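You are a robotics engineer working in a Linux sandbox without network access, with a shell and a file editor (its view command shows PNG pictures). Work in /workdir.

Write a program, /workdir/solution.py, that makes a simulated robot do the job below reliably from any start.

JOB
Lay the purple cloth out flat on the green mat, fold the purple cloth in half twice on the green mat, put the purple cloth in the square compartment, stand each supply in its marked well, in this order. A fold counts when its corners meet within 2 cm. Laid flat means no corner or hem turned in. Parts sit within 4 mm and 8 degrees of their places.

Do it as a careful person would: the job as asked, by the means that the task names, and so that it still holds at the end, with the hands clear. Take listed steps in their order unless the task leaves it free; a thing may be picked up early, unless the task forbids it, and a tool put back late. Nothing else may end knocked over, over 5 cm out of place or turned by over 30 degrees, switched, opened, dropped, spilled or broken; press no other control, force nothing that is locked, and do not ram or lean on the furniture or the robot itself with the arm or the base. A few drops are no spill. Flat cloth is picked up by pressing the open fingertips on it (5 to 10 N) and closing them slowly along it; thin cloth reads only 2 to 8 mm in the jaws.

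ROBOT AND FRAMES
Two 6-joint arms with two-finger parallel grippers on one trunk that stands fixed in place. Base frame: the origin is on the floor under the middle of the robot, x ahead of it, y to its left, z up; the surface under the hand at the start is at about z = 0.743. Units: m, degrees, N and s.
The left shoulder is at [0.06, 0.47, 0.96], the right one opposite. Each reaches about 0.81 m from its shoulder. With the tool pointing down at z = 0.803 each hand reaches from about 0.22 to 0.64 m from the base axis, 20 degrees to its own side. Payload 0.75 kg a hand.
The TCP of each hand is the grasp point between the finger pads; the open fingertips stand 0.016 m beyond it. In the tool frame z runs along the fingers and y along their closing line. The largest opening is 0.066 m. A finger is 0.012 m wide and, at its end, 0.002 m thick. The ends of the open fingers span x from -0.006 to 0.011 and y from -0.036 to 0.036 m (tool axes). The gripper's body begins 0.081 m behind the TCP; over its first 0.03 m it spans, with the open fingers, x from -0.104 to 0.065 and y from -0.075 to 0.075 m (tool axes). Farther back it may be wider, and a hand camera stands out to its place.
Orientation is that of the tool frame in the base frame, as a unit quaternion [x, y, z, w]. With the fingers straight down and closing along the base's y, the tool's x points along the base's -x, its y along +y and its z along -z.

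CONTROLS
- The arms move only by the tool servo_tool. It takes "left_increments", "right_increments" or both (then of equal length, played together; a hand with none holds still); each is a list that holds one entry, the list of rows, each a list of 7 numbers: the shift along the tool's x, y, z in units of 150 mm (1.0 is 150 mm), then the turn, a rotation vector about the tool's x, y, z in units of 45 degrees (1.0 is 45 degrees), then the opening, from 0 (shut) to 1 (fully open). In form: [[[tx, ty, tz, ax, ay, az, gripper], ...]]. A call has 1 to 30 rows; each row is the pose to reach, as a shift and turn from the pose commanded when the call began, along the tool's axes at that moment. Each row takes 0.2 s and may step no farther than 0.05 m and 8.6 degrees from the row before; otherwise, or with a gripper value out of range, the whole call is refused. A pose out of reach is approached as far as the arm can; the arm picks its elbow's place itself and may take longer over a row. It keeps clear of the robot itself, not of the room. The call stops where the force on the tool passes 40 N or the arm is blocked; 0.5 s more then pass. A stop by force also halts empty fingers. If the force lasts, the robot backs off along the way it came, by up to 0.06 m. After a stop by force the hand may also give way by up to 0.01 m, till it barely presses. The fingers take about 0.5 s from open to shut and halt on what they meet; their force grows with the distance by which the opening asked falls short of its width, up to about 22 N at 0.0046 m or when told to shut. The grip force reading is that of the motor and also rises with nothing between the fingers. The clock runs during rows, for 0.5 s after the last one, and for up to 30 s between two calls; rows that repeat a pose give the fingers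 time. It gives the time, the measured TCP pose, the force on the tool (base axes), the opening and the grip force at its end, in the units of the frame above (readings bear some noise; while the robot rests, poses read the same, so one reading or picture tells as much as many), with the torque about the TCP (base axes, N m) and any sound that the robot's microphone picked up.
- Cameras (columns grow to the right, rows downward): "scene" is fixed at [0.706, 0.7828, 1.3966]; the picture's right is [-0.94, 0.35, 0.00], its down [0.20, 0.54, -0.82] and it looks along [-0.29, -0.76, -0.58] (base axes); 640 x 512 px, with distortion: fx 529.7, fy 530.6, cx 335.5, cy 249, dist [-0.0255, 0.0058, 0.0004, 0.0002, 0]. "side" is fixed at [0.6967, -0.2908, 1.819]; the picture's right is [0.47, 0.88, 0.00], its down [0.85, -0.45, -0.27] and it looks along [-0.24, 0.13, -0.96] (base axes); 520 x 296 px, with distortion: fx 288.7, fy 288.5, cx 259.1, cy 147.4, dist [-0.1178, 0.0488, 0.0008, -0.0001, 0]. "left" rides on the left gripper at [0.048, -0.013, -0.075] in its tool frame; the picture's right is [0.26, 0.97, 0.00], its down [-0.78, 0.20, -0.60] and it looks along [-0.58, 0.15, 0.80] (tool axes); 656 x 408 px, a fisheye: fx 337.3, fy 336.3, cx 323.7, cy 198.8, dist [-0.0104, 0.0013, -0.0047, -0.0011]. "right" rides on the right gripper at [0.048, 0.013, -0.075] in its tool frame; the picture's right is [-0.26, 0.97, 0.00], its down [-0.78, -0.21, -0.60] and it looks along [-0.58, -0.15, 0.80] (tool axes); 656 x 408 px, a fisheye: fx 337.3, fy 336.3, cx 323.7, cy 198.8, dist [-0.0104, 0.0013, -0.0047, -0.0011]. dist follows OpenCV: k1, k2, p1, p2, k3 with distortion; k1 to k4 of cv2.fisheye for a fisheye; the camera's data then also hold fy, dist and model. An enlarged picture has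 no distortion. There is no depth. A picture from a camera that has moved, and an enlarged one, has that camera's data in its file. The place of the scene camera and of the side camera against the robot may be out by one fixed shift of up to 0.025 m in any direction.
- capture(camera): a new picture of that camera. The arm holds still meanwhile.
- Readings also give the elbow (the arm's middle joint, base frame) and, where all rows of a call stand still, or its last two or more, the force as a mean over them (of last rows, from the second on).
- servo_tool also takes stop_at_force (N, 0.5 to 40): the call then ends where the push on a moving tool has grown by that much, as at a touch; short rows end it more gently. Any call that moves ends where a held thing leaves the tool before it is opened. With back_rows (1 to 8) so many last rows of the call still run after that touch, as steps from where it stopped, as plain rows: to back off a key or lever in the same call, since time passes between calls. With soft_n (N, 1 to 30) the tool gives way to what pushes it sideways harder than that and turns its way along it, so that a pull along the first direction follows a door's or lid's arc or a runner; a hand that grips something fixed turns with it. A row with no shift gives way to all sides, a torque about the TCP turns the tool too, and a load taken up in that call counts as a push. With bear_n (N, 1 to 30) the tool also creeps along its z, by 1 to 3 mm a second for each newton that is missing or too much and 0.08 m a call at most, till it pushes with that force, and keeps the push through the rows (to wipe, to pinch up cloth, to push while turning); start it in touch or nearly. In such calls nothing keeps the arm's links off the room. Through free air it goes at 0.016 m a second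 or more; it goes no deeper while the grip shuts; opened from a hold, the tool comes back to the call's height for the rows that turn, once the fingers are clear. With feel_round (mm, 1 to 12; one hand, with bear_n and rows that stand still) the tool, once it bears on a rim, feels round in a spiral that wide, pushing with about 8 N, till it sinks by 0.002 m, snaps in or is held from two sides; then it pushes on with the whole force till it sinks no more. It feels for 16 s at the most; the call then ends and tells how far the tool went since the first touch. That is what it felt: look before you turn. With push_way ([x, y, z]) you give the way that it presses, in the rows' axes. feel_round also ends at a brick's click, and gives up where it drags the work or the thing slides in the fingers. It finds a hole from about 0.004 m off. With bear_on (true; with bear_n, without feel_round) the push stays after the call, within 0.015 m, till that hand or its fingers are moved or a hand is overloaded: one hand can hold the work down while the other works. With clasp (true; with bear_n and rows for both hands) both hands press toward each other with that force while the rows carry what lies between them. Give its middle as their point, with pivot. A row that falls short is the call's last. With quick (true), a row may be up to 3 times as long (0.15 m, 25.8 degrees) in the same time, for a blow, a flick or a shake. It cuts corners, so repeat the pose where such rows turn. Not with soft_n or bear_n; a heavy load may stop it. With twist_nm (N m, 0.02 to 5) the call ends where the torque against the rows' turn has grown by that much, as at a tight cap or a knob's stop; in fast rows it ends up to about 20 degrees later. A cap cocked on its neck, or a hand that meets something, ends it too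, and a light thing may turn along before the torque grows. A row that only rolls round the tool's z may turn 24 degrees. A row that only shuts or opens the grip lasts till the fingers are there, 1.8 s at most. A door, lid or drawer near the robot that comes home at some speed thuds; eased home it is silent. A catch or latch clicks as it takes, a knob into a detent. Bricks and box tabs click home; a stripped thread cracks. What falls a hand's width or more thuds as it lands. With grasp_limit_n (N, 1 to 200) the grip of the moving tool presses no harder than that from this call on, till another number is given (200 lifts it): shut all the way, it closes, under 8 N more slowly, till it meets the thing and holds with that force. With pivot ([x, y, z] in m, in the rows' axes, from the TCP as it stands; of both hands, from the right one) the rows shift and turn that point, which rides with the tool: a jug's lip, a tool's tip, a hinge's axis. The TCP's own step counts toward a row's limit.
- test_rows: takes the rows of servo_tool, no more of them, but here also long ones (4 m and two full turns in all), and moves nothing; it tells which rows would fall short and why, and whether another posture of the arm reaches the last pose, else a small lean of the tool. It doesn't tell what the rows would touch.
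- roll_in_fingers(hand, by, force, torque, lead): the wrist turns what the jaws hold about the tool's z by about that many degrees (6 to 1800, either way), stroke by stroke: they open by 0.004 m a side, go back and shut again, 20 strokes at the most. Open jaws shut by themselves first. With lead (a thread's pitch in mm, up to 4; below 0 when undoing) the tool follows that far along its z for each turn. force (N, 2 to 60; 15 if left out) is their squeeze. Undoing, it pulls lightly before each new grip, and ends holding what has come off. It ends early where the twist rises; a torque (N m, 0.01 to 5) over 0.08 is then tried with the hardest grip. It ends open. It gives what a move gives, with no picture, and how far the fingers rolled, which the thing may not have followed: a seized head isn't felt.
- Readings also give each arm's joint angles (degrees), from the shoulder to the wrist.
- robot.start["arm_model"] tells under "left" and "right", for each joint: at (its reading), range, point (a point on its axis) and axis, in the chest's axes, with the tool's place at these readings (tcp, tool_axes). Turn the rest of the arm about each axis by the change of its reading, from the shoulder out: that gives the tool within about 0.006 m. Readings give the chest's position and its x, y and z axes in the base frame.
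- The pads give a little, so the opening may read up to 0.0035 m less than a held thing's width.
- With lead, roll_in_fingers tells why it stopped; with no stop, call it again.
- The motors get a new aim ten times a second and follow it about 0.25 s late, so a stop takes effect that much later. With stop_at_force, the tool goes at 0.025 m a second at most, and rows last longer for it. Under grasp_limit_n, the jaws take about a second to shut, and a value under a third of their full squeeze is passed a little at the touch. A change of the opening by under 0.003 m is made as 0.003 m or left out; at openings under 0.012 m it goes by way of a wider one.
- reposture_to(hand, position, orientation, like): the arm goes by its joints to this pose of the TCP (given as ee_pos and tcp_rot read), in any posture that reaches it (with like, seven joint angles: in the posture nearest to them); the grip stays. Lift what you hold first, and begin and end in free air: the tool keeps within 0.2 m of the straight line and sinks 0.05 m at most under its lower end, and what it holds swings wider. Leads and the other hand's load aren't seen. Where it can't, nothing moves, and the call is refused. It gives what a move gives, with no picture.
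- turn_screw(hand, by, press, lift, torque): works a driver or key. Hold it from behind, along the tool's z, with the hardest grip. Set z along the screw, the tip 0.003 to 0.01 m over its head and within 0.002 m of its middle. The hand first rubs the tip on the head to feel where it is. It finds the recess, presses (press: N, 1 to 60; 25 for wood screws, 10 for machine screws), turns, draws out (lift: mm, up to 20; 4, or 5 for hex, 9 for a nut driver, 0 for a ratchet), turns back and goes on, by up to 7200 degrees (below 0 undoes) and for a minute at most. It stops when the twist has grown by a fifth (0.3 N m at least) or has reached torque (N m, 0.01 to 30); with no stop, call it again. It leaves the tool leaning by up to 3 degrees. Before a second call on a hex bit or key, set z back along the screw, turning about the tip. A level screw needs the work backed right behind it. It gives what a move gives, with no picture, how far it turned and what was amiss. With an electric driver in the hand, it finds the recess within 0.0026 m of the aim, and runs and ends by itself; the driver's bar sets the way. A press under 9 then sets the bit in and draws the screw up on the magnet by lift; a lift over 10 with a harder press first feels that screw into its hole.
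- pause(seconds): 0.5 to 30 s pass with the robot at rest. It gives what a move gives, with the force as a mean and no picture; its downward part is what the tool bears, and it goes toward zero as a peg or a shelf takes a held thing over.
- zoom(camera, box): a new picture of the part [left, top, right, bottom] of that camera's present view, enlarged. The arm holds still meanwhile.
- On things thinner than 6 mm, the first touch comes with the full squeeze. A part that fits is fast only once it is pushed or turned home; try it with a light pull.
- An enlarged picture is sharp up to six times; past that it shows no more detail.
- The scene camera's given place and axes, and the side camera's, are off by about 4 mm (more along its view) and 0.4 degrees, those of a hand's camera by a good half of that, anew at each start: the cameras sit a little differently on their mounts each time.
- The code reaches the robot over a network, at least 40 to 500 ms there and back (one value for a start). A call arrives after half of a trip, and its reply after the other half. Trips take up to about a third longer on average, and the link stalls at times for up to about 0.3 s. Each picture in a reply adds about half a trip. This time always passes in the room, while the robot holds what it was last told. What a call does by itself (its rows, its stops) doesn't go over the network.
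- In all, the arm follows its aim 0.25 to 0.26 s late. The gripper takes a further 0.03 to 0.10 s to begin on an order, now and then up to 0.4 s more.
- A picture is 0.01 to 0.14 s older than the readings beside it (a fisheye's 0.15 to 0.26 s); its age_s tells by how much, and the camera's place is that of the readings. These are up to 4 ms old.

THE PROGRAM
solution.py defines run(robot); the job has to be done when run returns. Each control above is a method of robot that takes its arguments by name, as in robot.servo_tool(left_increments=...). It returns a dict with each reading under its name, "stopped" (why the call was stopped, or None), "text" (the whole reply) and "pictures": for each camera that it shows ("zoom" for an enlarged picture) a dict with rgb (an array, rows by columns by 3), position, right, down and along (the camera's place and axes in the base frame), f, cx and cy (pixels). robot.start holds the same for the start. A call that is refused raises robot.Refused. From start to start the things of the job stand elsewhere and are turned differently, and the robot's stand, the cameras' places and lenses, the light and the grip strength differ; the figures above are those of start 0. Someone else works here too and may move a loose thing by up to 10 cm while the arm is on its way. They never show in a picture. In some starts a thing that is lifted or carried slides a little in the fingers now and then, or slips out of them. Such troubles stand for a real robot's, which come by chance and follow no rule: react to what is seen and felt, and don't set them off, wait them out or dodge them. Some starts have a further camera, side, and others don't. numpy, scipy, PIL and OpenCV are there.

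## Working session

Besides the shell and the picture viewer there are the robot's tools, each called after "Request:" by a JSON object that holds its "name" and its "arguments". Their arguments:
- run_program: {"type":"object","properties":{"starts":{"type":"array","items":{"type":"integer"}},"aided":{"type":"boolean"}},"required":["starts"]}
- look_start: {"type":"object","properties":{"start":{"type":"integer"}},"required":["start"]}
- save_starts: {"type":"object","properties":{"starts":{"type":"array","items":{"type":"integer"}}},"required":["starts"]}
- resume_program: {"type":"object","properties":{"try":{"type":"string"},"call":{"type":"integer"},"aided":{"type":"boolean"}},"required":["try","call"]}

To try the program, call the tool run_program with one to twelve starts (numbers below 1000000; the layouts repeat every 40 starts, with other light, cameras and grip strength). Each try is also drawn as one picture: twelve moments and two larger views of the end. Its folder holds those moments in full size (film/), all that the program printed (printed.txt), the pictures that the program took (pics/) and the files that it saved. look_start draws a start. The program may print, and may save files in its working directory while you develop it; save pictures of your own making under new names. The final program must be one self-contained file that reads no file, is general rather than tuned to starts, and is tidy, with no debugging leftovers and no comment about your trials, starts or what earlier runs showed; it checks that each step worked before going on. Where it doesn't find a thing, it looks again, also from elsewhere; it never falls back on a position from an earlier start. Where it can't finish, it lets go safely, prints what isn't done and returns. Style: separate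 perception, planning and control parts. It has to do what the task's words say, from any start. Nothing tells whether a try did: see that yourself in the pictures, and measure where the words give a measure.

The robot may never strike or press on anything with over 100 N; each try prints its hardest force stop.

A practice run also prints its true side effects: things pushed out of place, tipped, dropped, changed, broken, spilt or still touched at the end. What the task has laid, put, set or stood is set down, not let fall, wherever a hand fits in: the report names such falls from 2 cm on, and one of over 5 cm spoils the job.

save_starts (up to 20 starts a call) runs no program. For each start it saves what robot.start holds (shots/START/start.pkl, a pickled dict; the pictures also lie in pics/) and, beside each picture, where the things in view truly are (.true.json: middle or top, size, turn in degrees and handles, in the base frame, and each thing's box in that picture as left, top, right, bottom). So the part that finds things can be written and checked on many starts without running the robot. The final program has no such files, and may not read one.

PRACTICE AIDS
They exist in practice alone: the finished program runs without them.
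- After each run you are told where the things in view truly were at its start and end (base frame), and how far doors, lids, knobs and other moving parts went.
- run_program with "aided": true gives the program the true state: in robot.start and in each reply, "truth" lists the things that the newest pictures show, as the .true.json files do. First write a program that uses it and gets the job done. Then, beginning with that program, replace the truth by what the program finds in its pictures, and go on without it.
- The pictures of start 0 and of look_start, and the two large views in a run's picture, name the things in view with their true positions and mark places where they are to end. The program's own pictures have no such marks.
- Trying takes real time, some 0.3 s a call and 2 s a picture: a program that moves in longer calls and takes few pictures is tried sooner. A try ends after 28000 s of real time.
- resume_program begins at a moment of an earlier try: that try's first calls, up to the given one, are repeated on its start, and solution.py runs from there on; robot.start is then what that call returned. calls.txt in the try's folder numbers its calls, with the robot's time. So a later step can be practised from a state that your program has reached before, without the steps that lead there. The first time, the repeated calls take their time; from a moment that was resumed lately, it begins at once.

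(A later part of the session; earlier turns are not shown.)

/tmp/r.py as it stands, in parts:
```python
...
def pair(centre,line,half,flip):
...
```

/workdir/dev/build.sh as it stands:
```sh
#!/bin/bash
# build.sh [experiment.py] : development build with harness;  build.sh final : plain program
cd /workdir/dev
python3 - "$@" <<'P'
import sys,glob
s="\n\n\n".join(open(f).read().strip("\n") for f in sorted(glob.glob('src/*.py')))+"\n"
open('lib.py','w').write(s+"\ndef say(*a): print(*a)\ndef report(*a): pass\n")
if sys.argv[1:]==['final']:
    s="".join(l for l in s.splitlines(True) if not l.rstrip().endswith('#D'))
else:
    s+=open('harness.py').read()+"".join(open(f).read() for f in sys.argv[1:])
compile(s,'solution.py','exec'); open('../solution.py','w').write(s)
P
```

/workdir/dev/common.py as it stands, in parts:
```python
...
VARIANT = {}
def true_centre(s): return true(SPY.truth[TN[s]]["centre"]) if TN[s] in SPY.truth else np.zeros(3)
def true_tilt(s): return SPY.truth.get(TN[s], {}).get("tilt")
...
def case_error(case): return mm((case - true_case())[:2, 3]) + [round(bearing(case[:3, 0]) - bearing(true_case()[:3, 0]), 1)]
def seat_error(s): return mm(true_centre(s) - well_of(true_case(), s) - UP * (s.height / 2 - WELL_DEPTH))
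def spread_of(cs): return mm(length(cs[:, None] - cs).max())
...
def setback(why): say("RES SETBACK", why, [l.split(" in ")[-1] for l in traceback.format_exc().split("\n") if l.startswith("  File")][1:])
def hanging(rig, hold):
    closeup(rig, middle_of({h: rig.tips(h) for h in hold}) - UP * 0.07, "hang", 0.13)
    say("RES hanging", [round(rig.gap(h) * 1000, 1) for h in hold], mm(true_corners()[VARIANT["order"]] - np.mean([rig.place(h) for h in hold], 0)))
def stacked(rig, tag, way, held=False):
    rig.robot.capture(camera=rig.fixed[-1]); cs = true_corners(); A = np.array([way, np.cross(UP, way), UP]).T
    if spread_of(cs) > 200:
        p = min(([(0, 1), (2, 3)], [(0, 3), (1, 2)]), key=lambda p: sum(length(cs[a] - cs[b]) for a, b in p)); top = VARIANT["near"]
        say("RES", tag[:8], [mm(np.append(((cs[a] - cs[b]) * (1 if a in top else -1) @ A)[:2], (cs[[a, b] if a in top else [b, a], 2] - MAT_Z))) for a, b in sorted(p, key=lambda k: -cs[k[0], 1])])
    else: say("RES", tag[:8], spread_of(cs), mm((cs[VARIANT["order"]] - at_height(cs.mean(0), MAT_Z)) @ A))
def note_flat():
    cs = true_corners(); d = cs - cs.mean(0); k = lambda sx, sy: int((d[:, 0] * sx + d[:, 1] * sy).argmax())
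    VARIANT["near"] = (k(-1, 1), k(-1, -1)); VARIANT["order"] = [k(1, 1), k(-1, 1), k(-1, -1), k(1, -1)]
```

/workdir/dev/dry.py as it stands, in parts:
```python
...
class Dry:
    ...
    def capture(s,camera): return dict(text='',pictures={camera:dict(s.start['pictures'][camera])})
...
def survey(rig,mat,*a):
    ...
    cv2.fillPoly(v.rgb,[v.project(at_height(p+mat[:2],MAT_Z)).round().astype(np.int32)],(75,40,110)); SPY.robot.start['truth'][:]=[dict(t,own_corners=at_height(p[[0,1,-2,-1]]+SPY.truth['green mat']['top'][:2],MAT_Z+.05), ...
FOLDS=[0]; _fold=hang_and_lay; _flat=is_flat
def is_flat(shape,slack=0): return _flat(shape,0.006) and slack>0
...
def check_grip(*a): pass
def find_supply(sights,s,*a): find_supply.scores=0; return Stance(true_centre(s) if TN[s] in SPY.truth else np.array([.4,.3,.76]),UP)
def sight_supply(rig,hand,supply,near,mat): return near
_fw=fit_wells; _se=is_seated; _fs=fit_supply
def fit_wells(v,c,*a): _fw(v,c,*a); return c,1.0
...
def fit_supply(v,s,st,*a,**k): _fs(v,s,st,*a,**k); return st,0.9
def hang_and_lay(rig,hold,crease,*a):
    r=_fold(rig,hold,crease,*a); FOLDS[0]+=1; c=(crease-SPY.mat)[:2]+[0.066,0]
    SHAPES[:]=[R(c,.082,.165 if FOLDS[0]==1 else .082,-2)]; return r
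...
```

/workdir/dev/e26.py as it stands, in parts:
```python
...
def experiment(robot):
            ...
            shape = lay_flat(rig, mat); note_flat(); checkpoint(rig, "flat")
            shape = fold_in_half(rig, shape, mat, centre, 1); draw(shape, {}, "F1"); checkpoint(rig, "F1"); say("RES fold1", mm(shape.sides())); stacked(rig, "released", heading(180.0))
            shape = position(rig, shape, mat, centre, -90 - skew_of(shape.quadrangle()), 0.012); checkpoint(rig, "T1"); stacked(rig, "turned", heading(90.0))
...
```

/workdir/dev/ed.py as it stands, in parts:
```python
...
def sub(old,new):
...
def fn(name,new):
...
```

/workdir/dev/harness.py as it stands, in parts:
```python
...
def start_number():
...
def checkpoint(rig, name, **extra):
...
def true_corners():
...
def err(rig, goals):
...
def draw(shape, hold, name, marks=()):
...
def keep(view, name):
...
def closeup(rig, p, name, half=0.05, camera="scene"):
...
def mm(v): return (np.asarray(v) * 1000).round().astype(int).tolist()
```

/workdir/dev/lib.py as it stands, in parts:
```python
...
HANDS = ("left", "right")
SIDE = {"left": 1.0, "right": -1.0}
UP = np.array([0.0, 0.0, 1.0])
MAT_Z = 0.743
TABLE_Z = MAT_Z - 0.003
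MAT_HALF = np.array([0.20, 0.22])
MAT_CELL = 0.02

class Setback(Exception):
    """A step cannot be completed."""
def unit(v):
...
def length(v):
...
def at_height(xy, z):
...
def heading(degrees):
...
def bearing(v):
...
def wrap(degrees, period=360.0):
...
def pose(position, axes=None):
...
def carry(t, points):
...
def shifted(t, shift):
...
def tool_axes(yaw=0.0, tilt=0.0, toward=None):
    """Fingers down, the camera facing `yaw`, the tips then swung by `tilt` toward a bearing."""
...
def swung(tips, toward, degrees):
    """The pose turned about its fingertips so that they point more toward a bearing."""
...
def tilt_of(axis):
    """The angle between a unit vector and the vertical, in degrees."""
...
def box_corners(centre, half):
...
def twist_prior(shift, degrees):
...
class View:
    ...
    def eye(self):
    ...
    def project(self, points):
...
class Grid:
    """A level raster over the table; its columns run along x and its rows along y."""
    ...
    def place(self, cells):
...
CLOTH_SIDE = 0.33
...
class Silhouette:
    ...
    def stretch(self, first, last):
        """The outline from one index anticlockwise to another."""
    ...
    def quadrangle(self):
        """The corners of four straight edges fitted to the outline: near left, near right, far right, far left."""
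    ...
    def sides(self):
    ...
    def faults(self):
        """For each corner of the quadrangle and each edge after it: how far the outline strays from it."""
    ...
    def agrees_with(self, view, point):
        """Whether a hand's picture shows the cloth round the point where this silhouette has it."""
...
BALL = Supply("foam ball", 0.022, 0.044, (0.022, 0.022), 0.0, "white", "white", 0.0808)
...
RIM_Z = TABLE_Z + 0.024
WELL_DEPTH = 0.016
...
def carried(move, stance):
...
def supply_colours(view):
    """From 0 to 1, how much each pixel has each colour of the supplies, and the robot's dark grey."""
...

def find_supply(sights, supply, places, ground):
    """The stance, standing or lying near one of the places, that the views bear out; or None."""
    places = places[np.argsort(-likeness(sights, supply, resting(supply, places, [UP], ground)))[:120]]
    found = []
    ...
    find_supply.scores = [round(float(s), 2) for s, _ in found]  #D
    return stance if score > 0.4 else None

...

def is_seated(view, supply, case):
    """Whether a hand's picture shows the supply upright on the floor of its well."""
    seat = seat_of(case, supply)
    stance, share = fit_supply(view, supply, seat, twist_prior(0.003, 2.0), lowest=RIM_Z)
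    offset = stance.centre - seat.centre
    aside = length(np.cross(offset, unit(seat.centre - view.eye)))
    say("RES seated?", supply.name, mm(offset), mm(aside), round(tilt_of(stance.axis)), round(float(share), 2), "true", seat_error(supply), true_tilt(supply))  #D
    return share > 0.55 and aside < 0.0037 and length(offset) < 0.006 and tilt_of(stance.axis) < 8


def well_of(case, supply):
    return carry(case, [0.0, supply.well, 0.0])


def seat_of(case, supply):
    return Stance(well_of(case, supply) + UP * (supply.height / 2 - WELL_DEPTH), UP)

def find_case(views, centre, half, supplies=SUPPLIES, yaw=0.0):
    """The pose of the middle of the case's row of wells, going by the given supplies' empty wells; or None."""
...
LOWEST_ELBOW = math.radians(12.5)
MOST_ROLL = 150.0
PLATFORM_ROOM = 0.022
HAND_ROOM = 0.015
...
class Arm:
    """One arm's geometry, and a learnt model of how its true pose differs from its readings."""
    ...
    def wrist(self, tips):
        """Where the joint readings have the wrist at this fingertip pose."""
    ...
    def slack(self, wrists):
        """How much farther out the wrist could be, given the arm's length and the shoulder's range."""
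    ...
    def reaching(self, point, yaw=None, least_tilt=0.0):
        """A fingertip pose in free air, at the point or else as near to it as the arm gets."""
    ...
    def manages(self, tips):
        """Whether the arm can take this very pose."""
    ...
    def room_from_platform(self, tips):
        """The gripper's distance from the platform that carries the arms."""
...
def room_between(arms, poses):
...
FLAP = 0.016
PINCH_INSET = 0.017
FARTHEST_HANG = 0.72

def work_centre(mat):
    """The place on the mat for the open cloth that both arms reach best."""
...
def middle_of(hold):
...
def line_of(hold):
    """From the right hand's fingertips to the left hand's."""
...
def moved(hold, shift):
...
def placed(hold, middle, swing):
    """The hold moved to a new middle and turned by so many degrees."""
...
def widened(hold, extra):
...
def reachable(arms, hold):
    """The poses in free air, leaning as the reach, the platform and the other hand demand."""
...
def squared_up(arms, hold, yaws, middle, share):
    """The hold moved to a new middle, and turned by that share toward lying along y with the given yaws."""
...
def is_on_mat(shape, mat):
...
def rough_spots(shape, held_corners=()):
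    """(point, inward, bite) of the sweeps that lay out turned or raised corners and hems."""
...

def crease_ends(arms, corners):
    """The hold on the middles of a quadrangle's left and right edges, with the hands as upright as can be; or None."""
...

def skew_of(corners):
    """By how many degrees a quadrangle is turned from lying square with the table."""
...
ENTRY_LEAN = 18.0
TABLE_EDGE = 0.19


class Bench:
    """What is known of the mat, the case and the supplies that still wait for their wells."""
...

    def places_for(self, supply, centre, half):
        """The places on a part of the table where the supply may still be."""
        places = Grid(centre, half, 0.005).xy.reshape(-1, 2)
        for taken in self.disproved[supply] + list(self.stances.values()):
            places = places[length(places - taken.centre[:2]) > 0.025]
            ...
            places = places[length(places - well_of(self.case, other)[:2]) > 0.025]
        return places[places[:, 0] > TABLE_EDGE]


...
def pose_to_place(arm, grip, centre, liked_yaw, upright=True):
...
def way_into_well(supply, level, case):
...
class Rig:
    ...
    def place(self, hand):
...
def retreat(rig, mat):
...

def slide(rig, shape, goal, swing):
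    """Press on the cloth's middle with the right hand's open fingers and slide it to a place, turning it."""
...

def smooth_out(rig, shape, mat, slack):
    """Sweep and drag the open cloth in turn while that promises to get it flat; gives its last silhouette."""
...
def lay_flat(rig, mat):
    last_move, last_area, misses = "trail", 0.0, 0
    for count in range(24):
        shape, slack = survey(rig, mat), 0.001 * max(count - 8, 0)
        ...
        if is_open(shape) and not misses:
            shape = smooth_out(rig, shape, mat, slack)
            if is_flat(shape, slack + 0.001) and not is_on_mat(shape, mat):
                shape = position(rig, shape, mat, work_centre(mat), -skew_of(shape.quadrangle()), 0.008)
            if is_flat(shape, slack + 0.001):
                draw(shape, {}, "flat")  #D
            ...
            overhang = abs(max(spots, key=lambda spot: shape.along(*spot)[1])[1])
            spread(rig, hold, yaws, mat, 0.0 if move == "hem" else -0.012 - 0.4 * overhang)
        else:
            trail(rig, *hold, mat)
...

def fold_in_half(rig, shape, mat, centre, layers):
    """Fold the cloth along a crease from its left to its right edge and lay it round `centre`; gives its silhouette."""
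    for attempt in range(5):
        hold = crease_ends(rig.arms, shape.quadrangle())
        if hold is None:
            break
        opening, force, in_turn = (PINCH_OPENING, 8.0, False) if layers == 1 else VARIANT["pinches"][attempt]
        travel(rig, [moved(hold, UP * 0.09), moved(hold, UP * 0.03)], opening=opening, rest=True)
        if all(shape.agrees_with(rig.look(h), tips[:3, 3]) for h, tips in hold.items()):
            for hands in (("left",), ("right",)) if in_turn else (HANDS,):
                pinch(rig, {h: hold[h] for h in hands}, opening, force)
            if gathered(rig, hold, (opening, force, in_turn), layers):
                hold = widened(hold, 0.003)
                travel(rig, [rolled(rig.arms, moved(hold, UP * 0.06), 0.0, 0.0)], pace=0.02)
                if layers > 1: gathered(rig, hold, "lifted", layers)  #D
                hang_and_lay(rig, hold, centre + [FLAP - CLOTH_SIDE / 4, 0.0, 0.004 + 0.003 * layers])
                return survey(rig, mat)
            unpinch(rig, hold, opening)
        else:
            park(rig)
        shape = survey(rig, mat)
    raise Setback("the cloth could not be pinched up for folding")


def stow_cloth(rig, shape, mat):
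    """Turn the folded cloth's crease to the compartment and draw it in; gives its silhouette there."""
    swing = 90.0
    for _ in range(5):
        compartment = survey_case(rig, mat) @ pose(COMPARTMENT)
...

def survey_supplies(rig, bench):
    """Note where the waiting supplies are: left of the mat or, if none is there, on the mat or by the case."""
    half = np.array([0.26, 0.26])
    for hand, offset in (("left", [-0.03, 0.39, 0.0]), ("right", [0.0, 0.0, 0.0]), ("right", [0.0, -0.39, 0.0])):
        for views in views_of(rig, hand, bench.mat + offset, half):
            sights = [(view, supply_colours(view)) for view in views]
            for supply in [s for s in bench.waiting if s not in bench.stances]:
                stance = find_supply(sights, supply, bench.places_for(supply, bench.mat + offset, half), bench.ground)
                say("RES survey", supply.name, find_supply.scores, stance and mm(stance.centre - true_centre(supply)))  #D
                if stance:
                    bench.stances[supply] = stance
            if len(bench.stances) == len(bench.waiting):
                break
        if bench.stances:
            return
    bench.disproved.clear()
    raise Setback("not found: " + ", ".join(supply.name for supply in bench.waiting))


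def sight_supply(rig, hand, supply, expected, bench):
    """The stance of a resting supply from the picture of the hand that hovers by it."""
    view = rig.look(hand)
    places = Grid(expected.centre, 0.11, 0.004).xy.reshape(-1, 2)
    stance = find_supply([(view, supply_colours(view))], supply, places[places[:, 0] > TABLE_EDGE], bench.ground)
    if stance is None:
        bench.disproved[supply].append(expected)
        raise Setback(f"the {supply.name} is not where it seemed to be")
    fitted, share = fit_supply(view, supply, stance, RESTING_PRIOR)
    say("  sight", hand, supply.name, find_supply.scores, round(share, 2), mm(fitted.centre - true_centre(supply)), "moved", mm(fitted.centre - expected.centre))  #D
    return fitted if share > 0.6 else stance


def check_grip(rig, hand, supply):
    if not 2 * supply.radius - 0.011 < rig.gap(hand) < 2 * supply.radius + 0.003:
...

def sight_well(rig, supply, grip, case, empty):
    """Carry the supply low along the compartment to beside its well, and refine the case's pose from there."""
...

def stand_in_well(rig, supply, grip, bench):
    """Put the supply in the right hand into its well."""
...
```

```bash
cd /workdir/dev; cp -r src old/src_run035; mv e26.py old/; cat > /tmp/e.py <<'E'
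from ed import *
sub("MOST_ROLL = 150.0","MOST_ROLL = 155.0")
sub("MAT_HALF = np.array([0.20, 0.22])","MAT_HALF = np.array([0.20, 0.22])\nMAT_MARGIN = 0.015")
# ---------------- supplies
fn("is_seated",'''
def is_seated(view, supply, case):
    """Whether a hand's picture shows the supply upright on the floor of its well."""
    seat, prior = seat_of(case, supply), np.diag(np.array([0.001, 0.001, 0.0003, 0.01, 0.01, 0.01]) ** -2.0)
    stance, share = fit_supply(view, supply, seat, prior, (0.003, 0.0015, 0.001), RIM_Z)
    say("RES seated?", supply.name, mm(stance.centre - seat.centre), round(float(share), 2), "true", seat_error(supply), true_tilt(supply))  #D
    return share > 0.75 and length(stance.centre - seat.centre) < 0.0034


def has_slipped(view, supply, stance):
    """Whether the top of a held supply is no longer where its stance has it in the hand's picture."""
    fitted, share = fit_supply(view, supply, stance, twist_prior(0.003, 2.0), (0.003, 0.0015, 0.001), stance.centre[2])
    was, now = (view.project(s.centre + s.axis * supply.height / 2) for s in (stance, fitted))
    say("RES slip?", supply.name, round(float(share), 2), round(float(length(now - was)), 1), "err", mm(stance.centre - true_centre(supply)), true_tilt(supply))  #D
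    return supply is not BALL and (share < 0.6 or length(now - was) > 4.0)
''')
sub('''def find_supply(sights, supply, places, ground):''','''def find_supply(sights, supply, places, ground, least=0.4):''')
sub("return stance if score > 0.4 else None","return stance if score > least else None")
sub('''TABLE_EDGE = 0.19
''','''WORK_AREA = np.array([[-MAT_HALF[0] - MAT_MARGIN, -0.6], [0.3, 0.57]])
''')
sub('''    def places_for(self, supply, centre, half):
        """The places on a part of the table where the supply may still be."""
        places = Grid(centre, half, 0.005).xy.reshape(-1, 2)
''','''    def places_for(self, supply, centre, half):
        """The places on a part of the table where the supply may still be."""
        places = Grid(centre, half, 0.0045).xy.reshape(-1, 2)
''')
sub('''        return places[places[:, 0] > TABLE_EDGE]
''','''        low, high = self.mat[:2] + WORK_AREA
        return places[((places > low) & (places < high)).all(1) & (places[:, 0] > PLATFORM_FRONT + 0.02)]
''')
sub("PLATFORM_ROOM = 0.022","PLATFORM_FRONT = 0.17\nPLATFORM_ROOM = 0.022")
sub('''    places = places[np.argsort(''','''    if not len(places):
        return None
    places = places[np.argsort(''')
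fn("survey_supplies",'''
def survey_supplies(rig, bench):
    """Note where the waiting supplies are: left of the mat or else on it or by the case; at worst, where they may be."""
    half, seen = np.array([0.26, 0.26]), []

    def note(sights, centre, least):
        for supply in [s for s in bench.waiting if s not in bench.stances]:
            stance = find_supply(sights, supply, bench.places_for(supply, centre, half), bench.ground, least)
            say("RES survey", supply.name, find_supply.scores, stance and mm(stance.centre - true_centre(supply)))  #D
            if stance:
                bench.stances[supply] = stance

    for hand, offset in (("left", [0.0, 0.36, 0.0]), ("right", [0.0, 0.0, 0.0]), ("right", [0.0, -0.39, 0.0])):
        for views in views_of(rig, hand, bench.mat + offset, half):
            sights = [(view, supply_colours(view)) for view in views]
            note(sights, bench.mat + offset, 0.4)
            if len(bench.stances) == len(bench.waiting):
                break
        if bench.stances:
            return
        seen.append((sights, bench.mat + offset))
    for sights, centre in seen:
        note(sights, centre, 0.22)
    if not bench.stances:
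        bench.disproved.clear()
        raise Setback("not found: " + ", ".join(supply.name for supply in bench.waiting))
''')
fn("sight_supply",'''
def sight_supply(rig, hand, supply, expected, bench):
    """The stance of a resting supply from the picture of the hand that hovers by it, searched for close by first."""
    view = rig.look(hand)
    sights = [(view, supply_colours(view))]
    for half, least in ((0.012, 0.4), (0.11, 0.45)):
        stance = find_supply(sights, supply, bench.places_for(supply, expected.centre, half), bench.ground, least)
        if stance:
            fitted, share = fit_supply(view, supply, stance, RESTING_PRIOR)
            say("  sight", hand, supply.name, find_supply.scores, round(share, 2), mm(fitted.centre - true_centre(supply)), "moved", mm(fitted.centre - expected.centre))  #D
            return fitted if share > 0.6 else stance
    bench.disproved[supply].append(expected)
    raise Setback(f"the {supply.name} is not where it seemed to be")
''')
fn("sight_well",'''
def hold_over(rig, supply, grip, case, offset):
    """The right hand's pose that has the supply upright with its foot at an offset from the middle of the wells."""
    tips = pose_to_place(rig.arms["right"], grip, carry(case, offset) + UP * supply.height / 2, bearing(case[:3, 1]))
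    if tips is None:
        raise Setback(f"the well of the {supply.name} is out of reach")
    return tips


def sight_well(rig, supply, grip, case, empty):
    """Carry the supply low along the compartment to beside its well, and refine the case's pose from there."""
    for _ in range(3):
        rig.go({"right": [hold_over(rig, supply, grip, case, [0.062, supply.well + 0.005, 0.015])]}, pace=0.03, rest=True)
        check_grip(rig, "right", supply)
        view = rig.look("right")
        fitted, rims = fit_wells(view, case, [supply], (supply, carried(rig.tips("right"), grip)), (0.006, 0.003, 0.0015))
        say("  side look", round(rims, 2), case_error(case), case_error(fitted))  #D
        if rims > 0.6:
            return fitted
        around = at_height(box_corners(case[:3, 3], 0.22), MAT_Z)
        case = find_case([view] + [rig.look_at(c, around) for c in rig.fixed], case[:3, 3], 0.22, empty, bearing(case[:3, 0]))
        if case is None:
            break
    raise Setback(f"the well of the {supply.name} was not found")
''')
fn("stand_in_well",'''
def enter_well(rig, supply, grip, case):
    """Lower the supply in the right hand into its well and let go, or draw it back if it jams; gives whether it is in."""
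    hand, level = "right", hold_over(rig, supply, grip, case, [0.0, supply.well, 0.0])
    way = way_into_well(supply, level, case)
    rig.settle({hand: way[0]}, 0.0006)
    rig.follow(rig.route({hand: way[1:]}, 0.003), rest=True)
    view, tips = rig.look(hand), rig.tips(hand)
    expected, axes = carried(tips, grip), np.kron(np.eye(2), tips[:3, :3])
    stance, share = fit_supply(view, supply, expected, axes @ GRIP_PRIOR @ axes.T, (0.006, 0.003, 0.001), RIM_Z + 0.004)
    stance = stance if share > 0.75 and supply is not BALL else expected
    depth = RIM_Z + supply.height / 2 - stance.centre[2]
    say("RES entered", supply.name, "depth", mm(depth), "tilt", round(tilt_of(stance.axis)), round(share, 2), "true", mm(RIM_Z + supply.height / 2 - true_centre(supply)[2]), true_tilt(supply), rig.force(hand).round(), err(rig, {hand: way[-1]}), case_error(case))  #D
    if depth < 0.0058 or tilt_of(stance.axis) > 9.5:
        rig.go({hand: [shifted(tips, UP * 0.022)]}, pace=0.02)
        return False
    lag = way[-1][:3, 3] - tips[:3, 3]
    rig.follow(rig.route({hand: [shifted(level, 0.7 * lag - UP * (WELL_DEPTH - 0.001))]}, 0.004), rest=True)
    open_and_rise(rig, hand, supply)
    return True


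def stand_in_well(rig, supply, grip, bench):
    """Put the supply in the right hand into its well. Its stance in the fingers shows best against the mat."""
    hand = "right"
    for _ in range(4):
        over_mat = hold_over(rig, supply, grip, bench.case, [0.062, 0.175, 0.015])
        rig.go({hand: [pose(at_height(rig.place(hand), over_mat[2, 3]), rig.tips(hand)[:3, :3]),
                       hold_over(rig, supply, grip, bench.case, [0.062, carry(np.linalg.inv(bench.case), rig.place(hand))[1], 0.015]),
                       over_mat]}, pace=0.03, rest=True)
        grip = sight_grip(rig, hand, supply, grip, rig.look(hand))
        bench.case = sight_well(rig, supply, grip, bench.case, bench.waiting)
        rig.go({hand: [hold_over(rig, supply, grip, bench.case, [0.0, supply.well + 0.004, 0.015])]}, pace=0.02, rest=True)
        check_grip(rig, hand, supply)
        view, stance = rig.look(hand), carried(rig.tips(hand), grip)
        if has_slipped(view, supply, stance):
            continue
        fitted, rims = fit_wells(view, bench.case, [supply], (supply, stance), (0.003, 0.0015))
        say("  near look", round(rims, 2), ((well_of(fitted, supply) - well_of(bench.case, supply)) * 1000).round(1))  #D
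        if rims > 0.2:
            bench.case = fitted
        if enter_well(rig, supply, grip, bench.case):
            return
    raise Setback(f"the {supply.name} would not go into its well")
''')
# ---------------- cloth planning
fn("draping",'''
def way_down(last, way, drop, run):
    """Places from which cloth, hanging `drop` long, is drawn over the table along `way` and down to the last one."""
    knee = 0.82 * drop
    return [last + UP * height - way * back
            for back, height in ((run, drop + 0.025), (run - 0.02, drop), (min(knee + 0.02, run - 0.05), knee),
                                 (0.04, 0.035), (0.0, 0.0))]


def way_over_edge(last, drop, mat):
    """Places from which hanging cloth is drawn up over the table's near edge, which strokes its corners straight.

    Where the robot's platform leaves no gap, the cloth is just drawn down on the table away from the robot.
    """
    edge = mat[0] - MAT_HALF[0] - MAT_MARGIN
    if edge < PLATFORM_FRONT + 0.03:
        return way_down(last, heading(0.0), drop, last[0] - PLATFORM_FRONT - 0.035)
    gap = max(edge - 0.05, PLATFORM_FRONT + 0.012)
    course = ((gap + 0.05, drop + 0.03), (gap, drop + 0.02), (gap, drop - 0.03), (edge + 0.1 * drop, drop - 0.05),
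              (edge + 0.62 * drop, 0.52 * drop), (last[0] - 0.03, 0.038))
    return [np.array([x, last[1], MAT_Z + height]) for x, height in course] + [last]
''')
fn("crease_ends",'''
def crease_ends(arms, corners, insets):
    """The hold just inside the middles of a quadrangle's last and second edge, as upright as can be; or None."""
    ends = {"left": at_height(corners[0] + corners[3], 2 * MAT_Z) / 2, "right": at_height(corners[1] + corners[2], 2 * MAT_Z) / 2}
    line = unit(ends["left"] - ends["right"])
    for tilts in sorted(itertools.product(range(0, 43, 2), range(-10, 43, 2)), key=lambda pair: pair[0] ** 2 + 3 * pair[1] ** 2):
        hold = {h: pose(ends[h] - SIDE[h] * line * inset, tool_axes(bearing(-line), SIDE[h] * tilt))
                for h, inset, tilt in zip(HANDS, insets, tilts)}
        if room_between(arms, hold) > HAND_ROOM and all(arms[h].manages(hold[h]) for h in HANDS):
            return hold
    return None
''')
fn("rolled",'''
def rolled(arms, hold, degrees):
    """The hold with the fingertips swung away from the robot by so much, or by as much more as the reach demands."""
    for angle in np.arange(degrees, 61.0, 2.0):
        poses = {h: swung(tips, 0.0, angle) for h, tips in hold.items()}
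        if all(arms[h].slack(arms[h].wrist(tips)) >= -0.002 for h, tips in poses.items()):
            break
    return poses
''')
sub('''PINCH_INSET = 0.017
''','''PINCH_INSETS = {1: (0.017, 0.017), 2: (0.02, 0.015)}
''')
# ---------------- cloth moves
fn("spread",'''
def spread(rig, hold, yaws, mat, aside, outward):
    """Let the cloth hang taut between the hands and draw it down on the mat, toward the robot or outward."""
    drop, way = CLOTH_SIDE - FLAP, heading(0.0 if outward else 180.0)
    last = work_centre(mat) + way * (CLOTH_SIDE / 2 - FLAP) + [0.0, aside, 0.006]
    places = way_over_edge(last, drop, mat) if outward else way_down(last, way, drop, min(drop + 0.11, FARTHEST_HANG - last[0]))
    start, first = middle_of(hold) + UP * 0.08, places[0] + UP * 0.015
    extra = max(0.23 - length(line_of(hold)), 0.0)
    rise = [widened(squared_up(rig.arms, hold, yaws, start + share * (first - start) + UP * lift, share), share * extra)
            for share, lift in ((0.5, 0.12), (1.0, 0.0))]
    travel(rig, [moved(hold, UP * 0.08)] + rise)
    taut = widened(rise[-1], stretch(rig, rise[-1]))
    travel(rig, [moved(taut, place - first) for place in places])
    let_go(rig, moved(taut, last - first), way)
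    park(rig)
''')
sub('''def slide(rig, shape, goal, swing):''','''def square_up(rig, shape):
    """Press on the ends of the open cloth's shorter diagonal with shut fingers, and draw it out to its true length."""
    short, long = sorted(shape.quadrangle()[[[0, 2], [3, 1]]], key=lambda ends: length(ends[0] - ends[1]))
    line, gain = at_height(unit(short[0] - short[1]), 0.0), (length(long[0] - long[1]) - length(short[0] - short[1])) / 2
    hold = reachable(rig.arms, {h: rig.arms[h].reaching(at_height(end, MAT_Z) - SIDE[h] * line * 0.035)
                                for h, end in zip(HANDS, short)})
    travel(rig, [moved(hold, UP * 0.08), moved(hold, UP * 0.012)], opening=0.0, rest=True)
    touch(rig, hold, 5.0)
    wanted = (rig.place("left") - rig.place("right")) @ line + gain + 0.001
    for _ in range(3):
        missing = wanted - (rig.place("left") - rig.place("right")) @ line
        if missing < 0.001:
            break
        rig.push({h: np.outer([0.5, 1.0], SIDE[h] * line * (missing / 2 + 0.001)) for h in HANDS})
    say("RES squared", mm(gain), mm(wanted - (rig.place("left") - rig.place("right")) @ line))  #D
    park(rig)


def slide(rig, shape, goal, swing):''')
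fn("hang_and_lay",'''
def hang_and_lay(rig, hold, crease, mat):
    """Lift the cloth by the ends of its new crease until the halves hang together, and draw it onto the mat."""
    way, drop, swing = heading(0.0), CLOTH_SIDE / 2 - 0.01, wrap(90 - bearing(line_of(hold)))
    travel(rig, [rolled(rig.arms, moved(hold, UP * 0.18), 0.0)], pace=0.03)
    hanging(rig, hold)  #D
    if not holding(rig, hold):
        raise Setback("the cloth slipped from the fingers")
    turning = [rolled(rig.arms, placed(hold, middle_of(hold) + UP * 0.18, part), 0.0)
               for part in np.linspace(0, swing, 2 + int(abs(swing) / 20))[1:]]
    course = [rolled(rig.arms, placed(hold, place, swing), -18.0) for place in way_over_edge(crease, drop, mat)]
    travel(rig, turning + course[:2], pace=0.03)
    hanging(rig, hold)  #D
    travel(rig, course[2:4], pace=0.02)
    hanging(rig, hold)  #D
    travel(rig, course[4:], pace=0.02, rest=True)
    stacked(rig, "draped", way)  #D
    leaving = ((0.012, 0.002, 0.0), (0.02, 0.006, 0.002), (0.028, 0.012, 0.008), (0.034, 0.02, 0.02), (0.034, 0.03, 0.05))
    holds = [reachable(rig.arms, {h: shifted(t, UP * (up + width / 2 * abs(t[2, 1])) + way * out) for h, t in course[-1].items()})
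             for width, out, up in leaving]
    rig.follow({h: [step[h] for step in holds] for h in hold}, [width for width, _, _ in leaving])
    park(rig)
''')
fn("smooth_out",'''
def smooth_out(rig, shape, mat, slack, held_corners):
    """Sweep and drag the open cloth in turn while that promises to get it flat; gives its last silhouette."""
    for count in range(4):
        draw(shape, {}, "smooth%d" % count, [s[0] for s in rough_spots(shape, () if count else held_corners)])  #D
        if count % 2 or (count and is_flat(shape, slack + 0.001)):
            iron(rig, shape, work_centre(mat))
        else:
            sweep(rig, rough_spots(shape, () if count else held_corners))
        shape = survey(rig, mat)
        say("RES   smoothed", count, mm(shape.faults()), mm(shape.sides()), "open", SPY.truth["purple cloth"]["lies_open"], mm(SPY.truth["purple cloth"]["top_z"] - MAT_Z), mm(ordered()[:, 2] - MAT_Z), "shear", mm(shear_of(shape.quadrangle())), mm(shear_of(ordered()[:, :2])))  #D
        tucked = shape.faults()[0].max() > (0.0135 if count else 0.018) + slack or (count and shape.sides().min() < 0.305)
        if (is_flat(shape, slack + 0.001 * bool(count)) and is_on_mat(shape, mat)) or tucked:
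            break
    for _ in range(2):
        if is_flat(shape, slack + 0.001) and abs(shear_of(shape.quadrangle())) > 0.005:
            square_up(rig, shape)
            shape = survey(rig, mat)
            say("RES   shear", mm(shear_of(shape.quadrangle())), mm(shear_of(ordered()[:, :2])), mm(shape.faults()), mm(shape.sides()))  #D
    return shape
''')
sub('''def skew_of(corners):''','''def shear_of(corners):
    """How far the opposite edges of a nearly square quadrangle are shifted against each other."""
    return (length(corners[0] - corners[2]) - length(corners[1] - corners[3])) / math.sqrt(2)


def skew_of(corners):''')
sub('''            shape = smooth_out(rig, shape, mat, slack)
            if is_flat(shape, slack + 0.001) and not is_on_mat(shape, mat):
                shape = position(rig, shape, mat, work_centre(mat), -skew_of(shape.quadrangle()), 0.008)
''','''            shape = smooth_out(rig, shape, mat, slack, (2, 3) if outward else (0, 1))
''')
sub('''    last_move, last_area, misses = "trail", 0.0, 0
''','''    last_move, last_area, misses, outward = "trail", 0.0, 0, False
''')
sub('''            spread(rig, hold, yaws, mat, 0.0 if move == "hem" else -0.012 - 0.4 * overhang)
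''','''            outward = move == "hem" and (shape.area > 0.8 * CLOTH_SIDE ** 2 or VARIANT["edge"])
            say("RES outward", outward)  #D
            spread(rig, hold, yaws, mat, 0.0 if move == "hem" else -0.012 - 0.4 * overhang, outward)
''')
fn("fold_in_half",'''
def fold_in_half(rig, shape, mat, centre, layers):
    """Fold the open cloth across, or the folded one along the table's x, and lay it round `centre`; gives its silhouette."""
    for attempt in range(5):
        hold = crease_ends(rig.arms, np.roll(shape.quadrangle(), 1 - layers, 0), PINCH_INSETS[layers])
        if hold is None:
            break
        opening, force, in_turn = (PINCH_OPENING, 8.0, False) if layers == 1 else VARIANT["pinches"][attempt]
        say("RES tilts", [round(tilt_of(t[:3, 2])) for t in hold.values()], mm(middle_of(hold)))  #D
        travel(rig, [moved(hold, UP * 0.09), moved(hold, UP * 0.03)], opening=opening, rest=True)
        if all(shape.agrees_with(rig.look(h), tips[:3, 3]) for h, tips in hold.items()):
            for hands in (("right",), ("left",)) if in_turn else (HANDS,):
                pinch(rig, {h: hold[h] for h in hands}, opening, force)
            if gathered(rig, hold, (opening, force, in_turn), layers):
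                hold = widened(hold, 0.003)
                travel(rig, [rolled(rig.arms, moved(hold, UP * 0.06), 0.0)], pace=0.02)
                if layers > 1: gathered(rig, hold, "lifted", layers)  #D
                hang_and_lay(rig, hold, centre + [CLOTH_SIDE / 4 - FLAP, 0.0, 0.004 + 0.003 * layers], mat)
                return survey(rig, mat)
            unpinch(rig, hold, opening)
        else:
            park(rig)
        shape = survey(rig, mat)
    raise Setback("the cloth could not be pinched up for folding")
''')
sub("    swing = 90.0\n","    swing = -90.0\n")
E
python3 - < /tmp/e.py; python3 - <<'E'
s=open('/workdir/dev/common.py').read()
a=s.index("def hanging"); s=s[:a]+'''def hanging(rig, hold):
    closeup(rig, middle_of({h: rig.tips(h) for h in hold}) - UP * 0.07, "hang", 0.13)
    line = unit(line_of({h: rig.tips(h) for h in hold})); A = np.array([np.cross(line, UP), line, UP]).T
    say("RES hanging", [round(rig.gap(h) * 1000, 1) for h in hold], mm((true_corners()[VARIANT["order"]] - np.mean([rig.place(h) for h in hold], 0)) @ A))
def stacked(rig, tag, way, held=False):
    rig.robot.capture(camera=rig.fixed[-1]); cs = true_corners(); A = np.array([way, np.cross(UP, way), UP]).T
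    if spread_of(cs) > 200:
        o = VARIANT["order"]
        say("RES", tag[:8], [mm(np.append(((cs[a] - cs[b]) @ A)[:2], (cs[[a, b], 2] - MAT_Z))) for a, b in ((o[0], o[1]), (o[3], o[2]))])
    else: say("RES", tag[:8], spread_of(cs), mm((cs[VARIANT["order"]] - at_height(cs.mean(0), MAT_Z)) @ A))
    return spread_of(cs)
def ordered():
    cs = true_corners(); d = cs - cs.mean(0)
    return cs[[int((d[:, 0] * sx + d[:, 1] * sy).argmax()) for sx, sy in ((-1, 1), (-1, -1), (1, -1), (1, 1))]]
def note_flat():
    "order: top to bottom of the final stack"
    cs = true_corners(); d = cs - cs.mean(0); k = lambda sx, sy: int((d[:, 0] * sx + d[:, 1] * sy).argmax())
    VARIANT["order"] = [k(-1, -1), k(1, -1), k(1, 1), k(-1, 1)]
'''
open('/workdir/dev/common.py','w').write(s)
s=open('/workdir/dev/dry.py').read().replace("c=(crease-SPY.mat)[:2]+[0.066,0]","c=(crease-SPY.mat)[:2]-[0.066,0]")
open('/workdir/dev/dry.py','w').write(s)
E
cat > e27.py <<'E'
DEADLINE = 2000
def gathered(rig, hold, tag, layers):
    if layers > 1:
        for h in hold: keep(rig.look(h), "pinch" + h)
    closeup(rig, middle_of(hold), "pinch", 0.12)
    line = unit(line_of(hold)); cs = (true_corners()[VARIANT["order"]] - middle_of(hold)) @ np.array([np.cross(line, UP), line, UP]).T
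    say("RES pinch", tag, [round(rig.gap(h) * 1000, 1) for h in hold], mm(cs[:, :2]))
    if layers == 1: return holding(rig, hold)
    return holding(rig, hold) and abs(cs[1, 0] - cs[2, 0]) < 0.312
def experiment(robot):
    n = start_number(); VARIANT.update(bite=(0.024, 0.03)[n // 2 % 2], edge=False)
    first = [(0.046, 13.0, False), (0.046, 13.0, True), (0.046, 8.0, False)][n % 3]
    VARIANT["pinches"] = [first, (0.046, 16.0, not first[2]), (0.052, 13.0, False), (0.058, 13.0, False), (0.064, 13.0, False)]
    rig = Rig(robot); park(rig); SPY.mat = mat = locate_mat(rig); calibrate_arms(rig, mat); park(rig); checkpoint(rig, "cal"); say("RES cams", rig.fixed)
    for bite in (0.022, 0.03, 0.038, 0.03):
        try:
            if fetch_heap(rig, mat, bite): break
        except Setback as why: setback(why); retreat(rig, mat)
    for attempt in range(6):
        try:
            shape = lay_flat(rig, mat); note_flat(); checkpoint(rig, "flat"); VARIANT["edge"] = n % 2 == 1
            shape = fold_in_half(rig, shape, mat, np.array([max(0.39, mat[0] - 0.10), mat[1] - 0.04, MAT_Z]), 1); draw(shape, {}, "F1"); checkpoint(rig, "F1"); say("RES fold1", mm(shape.sides())); stacked(rig, "released", heading(0.0))
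            if shape.sides().max() > 0.35 or sorted(shape.sides())[1] > 0.18: continue
            shape = fold_in_half(rig, shape, mat, np.array([max(0.35, mat[0] - 0.10), mat[1] - 0.09, MAT_Z]), 2); draw(shape, {}, "F2"); checkpoint(rig, "F2"); say("RES fold2", mm(shape.sides())); spread = stacked(rig, "released", heading(0.0))
            closeup(rig, at_height(shape.centre, MAT_Z), "F2s", 0.08)
            if 27 < spread < 200 or shape.sides().max() > 0.2: continue
            shape = stow_cloth(rig, shape, mat); draw(shape, {}, "box"); stacked(rig, "boxed", heading(-90.0)); checkpoint(rig, "box")
            c = at_height(shape.centre, MAT_Z); closeup(rig, c, "boxs", 0.08)
            break
        except Setback as why: setback(why); retreat(rig, mat)
    else: return
    bench = Bench(mat, survey_case(rig, mat)); stow_supplies(rig, bench); say("RES END", [s.name for s in bench.waiting])
E
./build.sh common.py e27.py; for n in 1 0 5; do python3 dry.py $n 1 2>&1 | tail -5; grep -E "tilts|SETBACK|Trace|Error" /tmp/dry_start$n/log.txt | head -8 | cut -c1-160; done
```

```text
[#2815 3895s r86] END
[#137 193s r4] RES tilts [0, 0] [461, -43, 743]
[#163 223s r5] RES SETBACK the cloth could not be pinched up for folding ['fold_in_half']
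[#693 957s r21] RES SETBACK the cloth could not be laid flat ['lay_flat']
[#1223 1691s r37] RES SETBACK the cloth could not be laid flat ['lay_flat']
[#1753 2425s r53] RES SETBACK the cloth could not be laid flat ['lay_flat']
[#2283 3159s r70] RES SETBACK the cloth could not be laid flat ['lay_flat']
[#2813 3893s r86] RES SETBACK the cloth could not be laid flat ['lay_flat']
Setback: the well of the pin tube is out of reach.
Setback: the well of the pin tube is out of reach.
Setback: the well of the pin tube is out of reach.
Setback: the well of the pin tube is out of reach.
Setback: the well of the pin tube is out of reach.
[#138 196s r5] RES tilts [0, 0] [509, 5, 743]
[#164 225s r5] RES tilts [30, 6] [434, -56, 743]
[#254 333s r7] RES SETBACK the well of the pin tube is out of reach ['stow_supply', 'stand_in_well', 'hold_over']
[#272 364s r7] RES SETBACK the well of the pin tube is out of reach ['stow_supply', 'stand_in_well', 'hold_over']
[#290 395s r8] RES SETBACK the well of the pin tube is out of reach ['stow_supply', 'stand_in_well', 'hold_over']
[#308 426s r8] RES SETBACK the well of the pin tube is out of reach ['stow_supply', 'stand_in_well', 'hold_over']
[#326 457s r8] RES SETBACK the well of the pin tube is out of reach ['stow_supply', 'stand_in_well', 'hold_over']
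[#344 487s r9] RES SETBACK the well of the pin tube is out of reach ['stow_supply', 'stand_in_well', 'hold_over']
[#379 528s r10] END
[#135 191s r4] RES tilts [0, 0] [403, -29, 743]
[#161 220s r5] RES tilts [24, 2] [393, -91, 743]
```

```bash
cd /workdir/dev; cat > /tmp/e.py <<'E'
from ed import *
sub('''        over_mat = hold_over(rig, supply, grip, bench.case, [0.062, 0.175, 0.015])
        rig.go({hand: [pose(at_height(rig.place(hand), over_mat[2, 3]), rig.tips(hand)[:3, :3]),
                       hold_over(rig, supply, grip, bench.case, [0.062, carry(np.linalg.inv(bench.case), rig.place(hand))[1], 0.015]),
                       over_mat]}, pace=0.03, rest=True)
''','''        along = min(carry(np.linalg.inv(bench.case), rig.place(hand))[1], 0.175)
        to_mat = [hold_over(rig, supply, grip, bench.case, [0.062, y, 0.015]) for y in (along, 0.175)]
        rig.go({hand: [pose(at_height(rig.place(hand), to_mat[0][2, 3]), rig.tips(hand)[:3, :3])] + to_mat}, pace=0.03, rest=True)
''')
E
python3 - < /tmp/e.py; ./build.sh common.py e27.py; cat > /tmp/x.py <<'E'
from off import *
import time
st=pickle.load(open('../shots/1/start.pkl','rb')); chest=pose(st["chest position"], np.array(st["chest axes"]).T)
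arms={h:Arm(st['arm_model'][h],chest) for h in HANDS}; print(arms['left'].hand,arms['left'].reach)
for y in (-0.11,-0.09,-0.07,-0.05,-0.03,-0.01):
    out=[]
    for c in (0.35,0.37,0.39,0.41,0.43,0.45):
        q=np.array([(-1,1),(-1,-1),(1,-1),(1,1)])*[0.084,0.167]+[c,y]; t=time.time()
        h=crease_ends(arms,np.roll(q,-1,0),PINCH_INSETS[2]); out.append(h and "%d/%d"%tuple(np.degrees(np.arcsin(p[0,2]))*SIDE[k] for k,p in h.items()))
    print(y,out,round(time.time()-t,1))
E
python3 - < /tmp/x.py; grep -E "fold1|SETBACK" /tmp/dry_start1/log.txt | head -2
```

```text
0.19971482168391208 0.5918175638117105
-0.11 [None, None, None, None, None, None] 0.4
-0.09 ['12/19', '22/4', '24/2', None, None, None] 0.3
-0.07 [None, '22/4', '22/4', '24/2', '26/-2', '29/-8'] 0.1
-0.05 [None, '22/4', '22/4', '26/-2', '29/-8', None] 0.7
-0.03 [None, '24/2', '26/-2', '29/-8', None, None] 0.7
-0.01 [None, None, '29/-8', None, None, None] 0.8
[#162 223s r5] RES fold1 [331, 163, 330, 167]
[#163 223s r5] RES SETBACK the cloth could not be pinched up for folding ['fold_in_half']
```

```bash
cd /workdir/dev; cat > /tmp/e.py <<'E'
from ed import *
sub('''def rolled(arms, hold, degrees):''','''def strip_centre(arms, mat):
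    """The place for the once folded cloth where the hands best reach the middles of its near and far edges."""
    def margin(centre):
        near, far = (pose(centre + [x, 0.0, 0.0], tool_axes(0.0, tilt)) for x, tilt in ((-0.064, 27.0), (0.069, 2.0)))
        return min(arms["left"].slack(arms["left"].wrist(near)), arms["right"].slack(arms["right"].wrist(far)),
                   arms["left"].room_from_platform(near) - PLATFORM_ROOM)

    return max((mat + [x, y, 0.0] for x in np.arange(-0.10, 0.05, 0.01) for y in np.arange(-0.04, 0.041, 0.01)), key=margin)


def rolled(arms, hold, degrees):''')
E
python3 - < /tmp/e.py; sed -i 's/np.array(\[max(0.39, mat\[0\] - 0.10), mat\[1\] - 0.04, MAT_Z\])/strip_centre(rig.arms, mat)/' e27.py; ./build.sh common.py e27.py; for n in 1 0; do python3 dry.py $n 1 2>&1 | tail -5; grep -E "tilts|SETBACK|Trace|Error" /tmp/dry_start$n/log.txt | head -8 | cut -c1-160; done
```

```text
[#404 562s r10] END
[#137 193s r5] RES tilts [0, 0] [461, -43, 743]
[#163 223s r5] RES tilts [24, 2] [402, -62, 743]
[#414 580s r10] END
[#138 196s r5] RES tilts [0, 0] [509, 5, 743]
[#164 225s r5] RES tilts [30, 6] [434, -56, 743]
```

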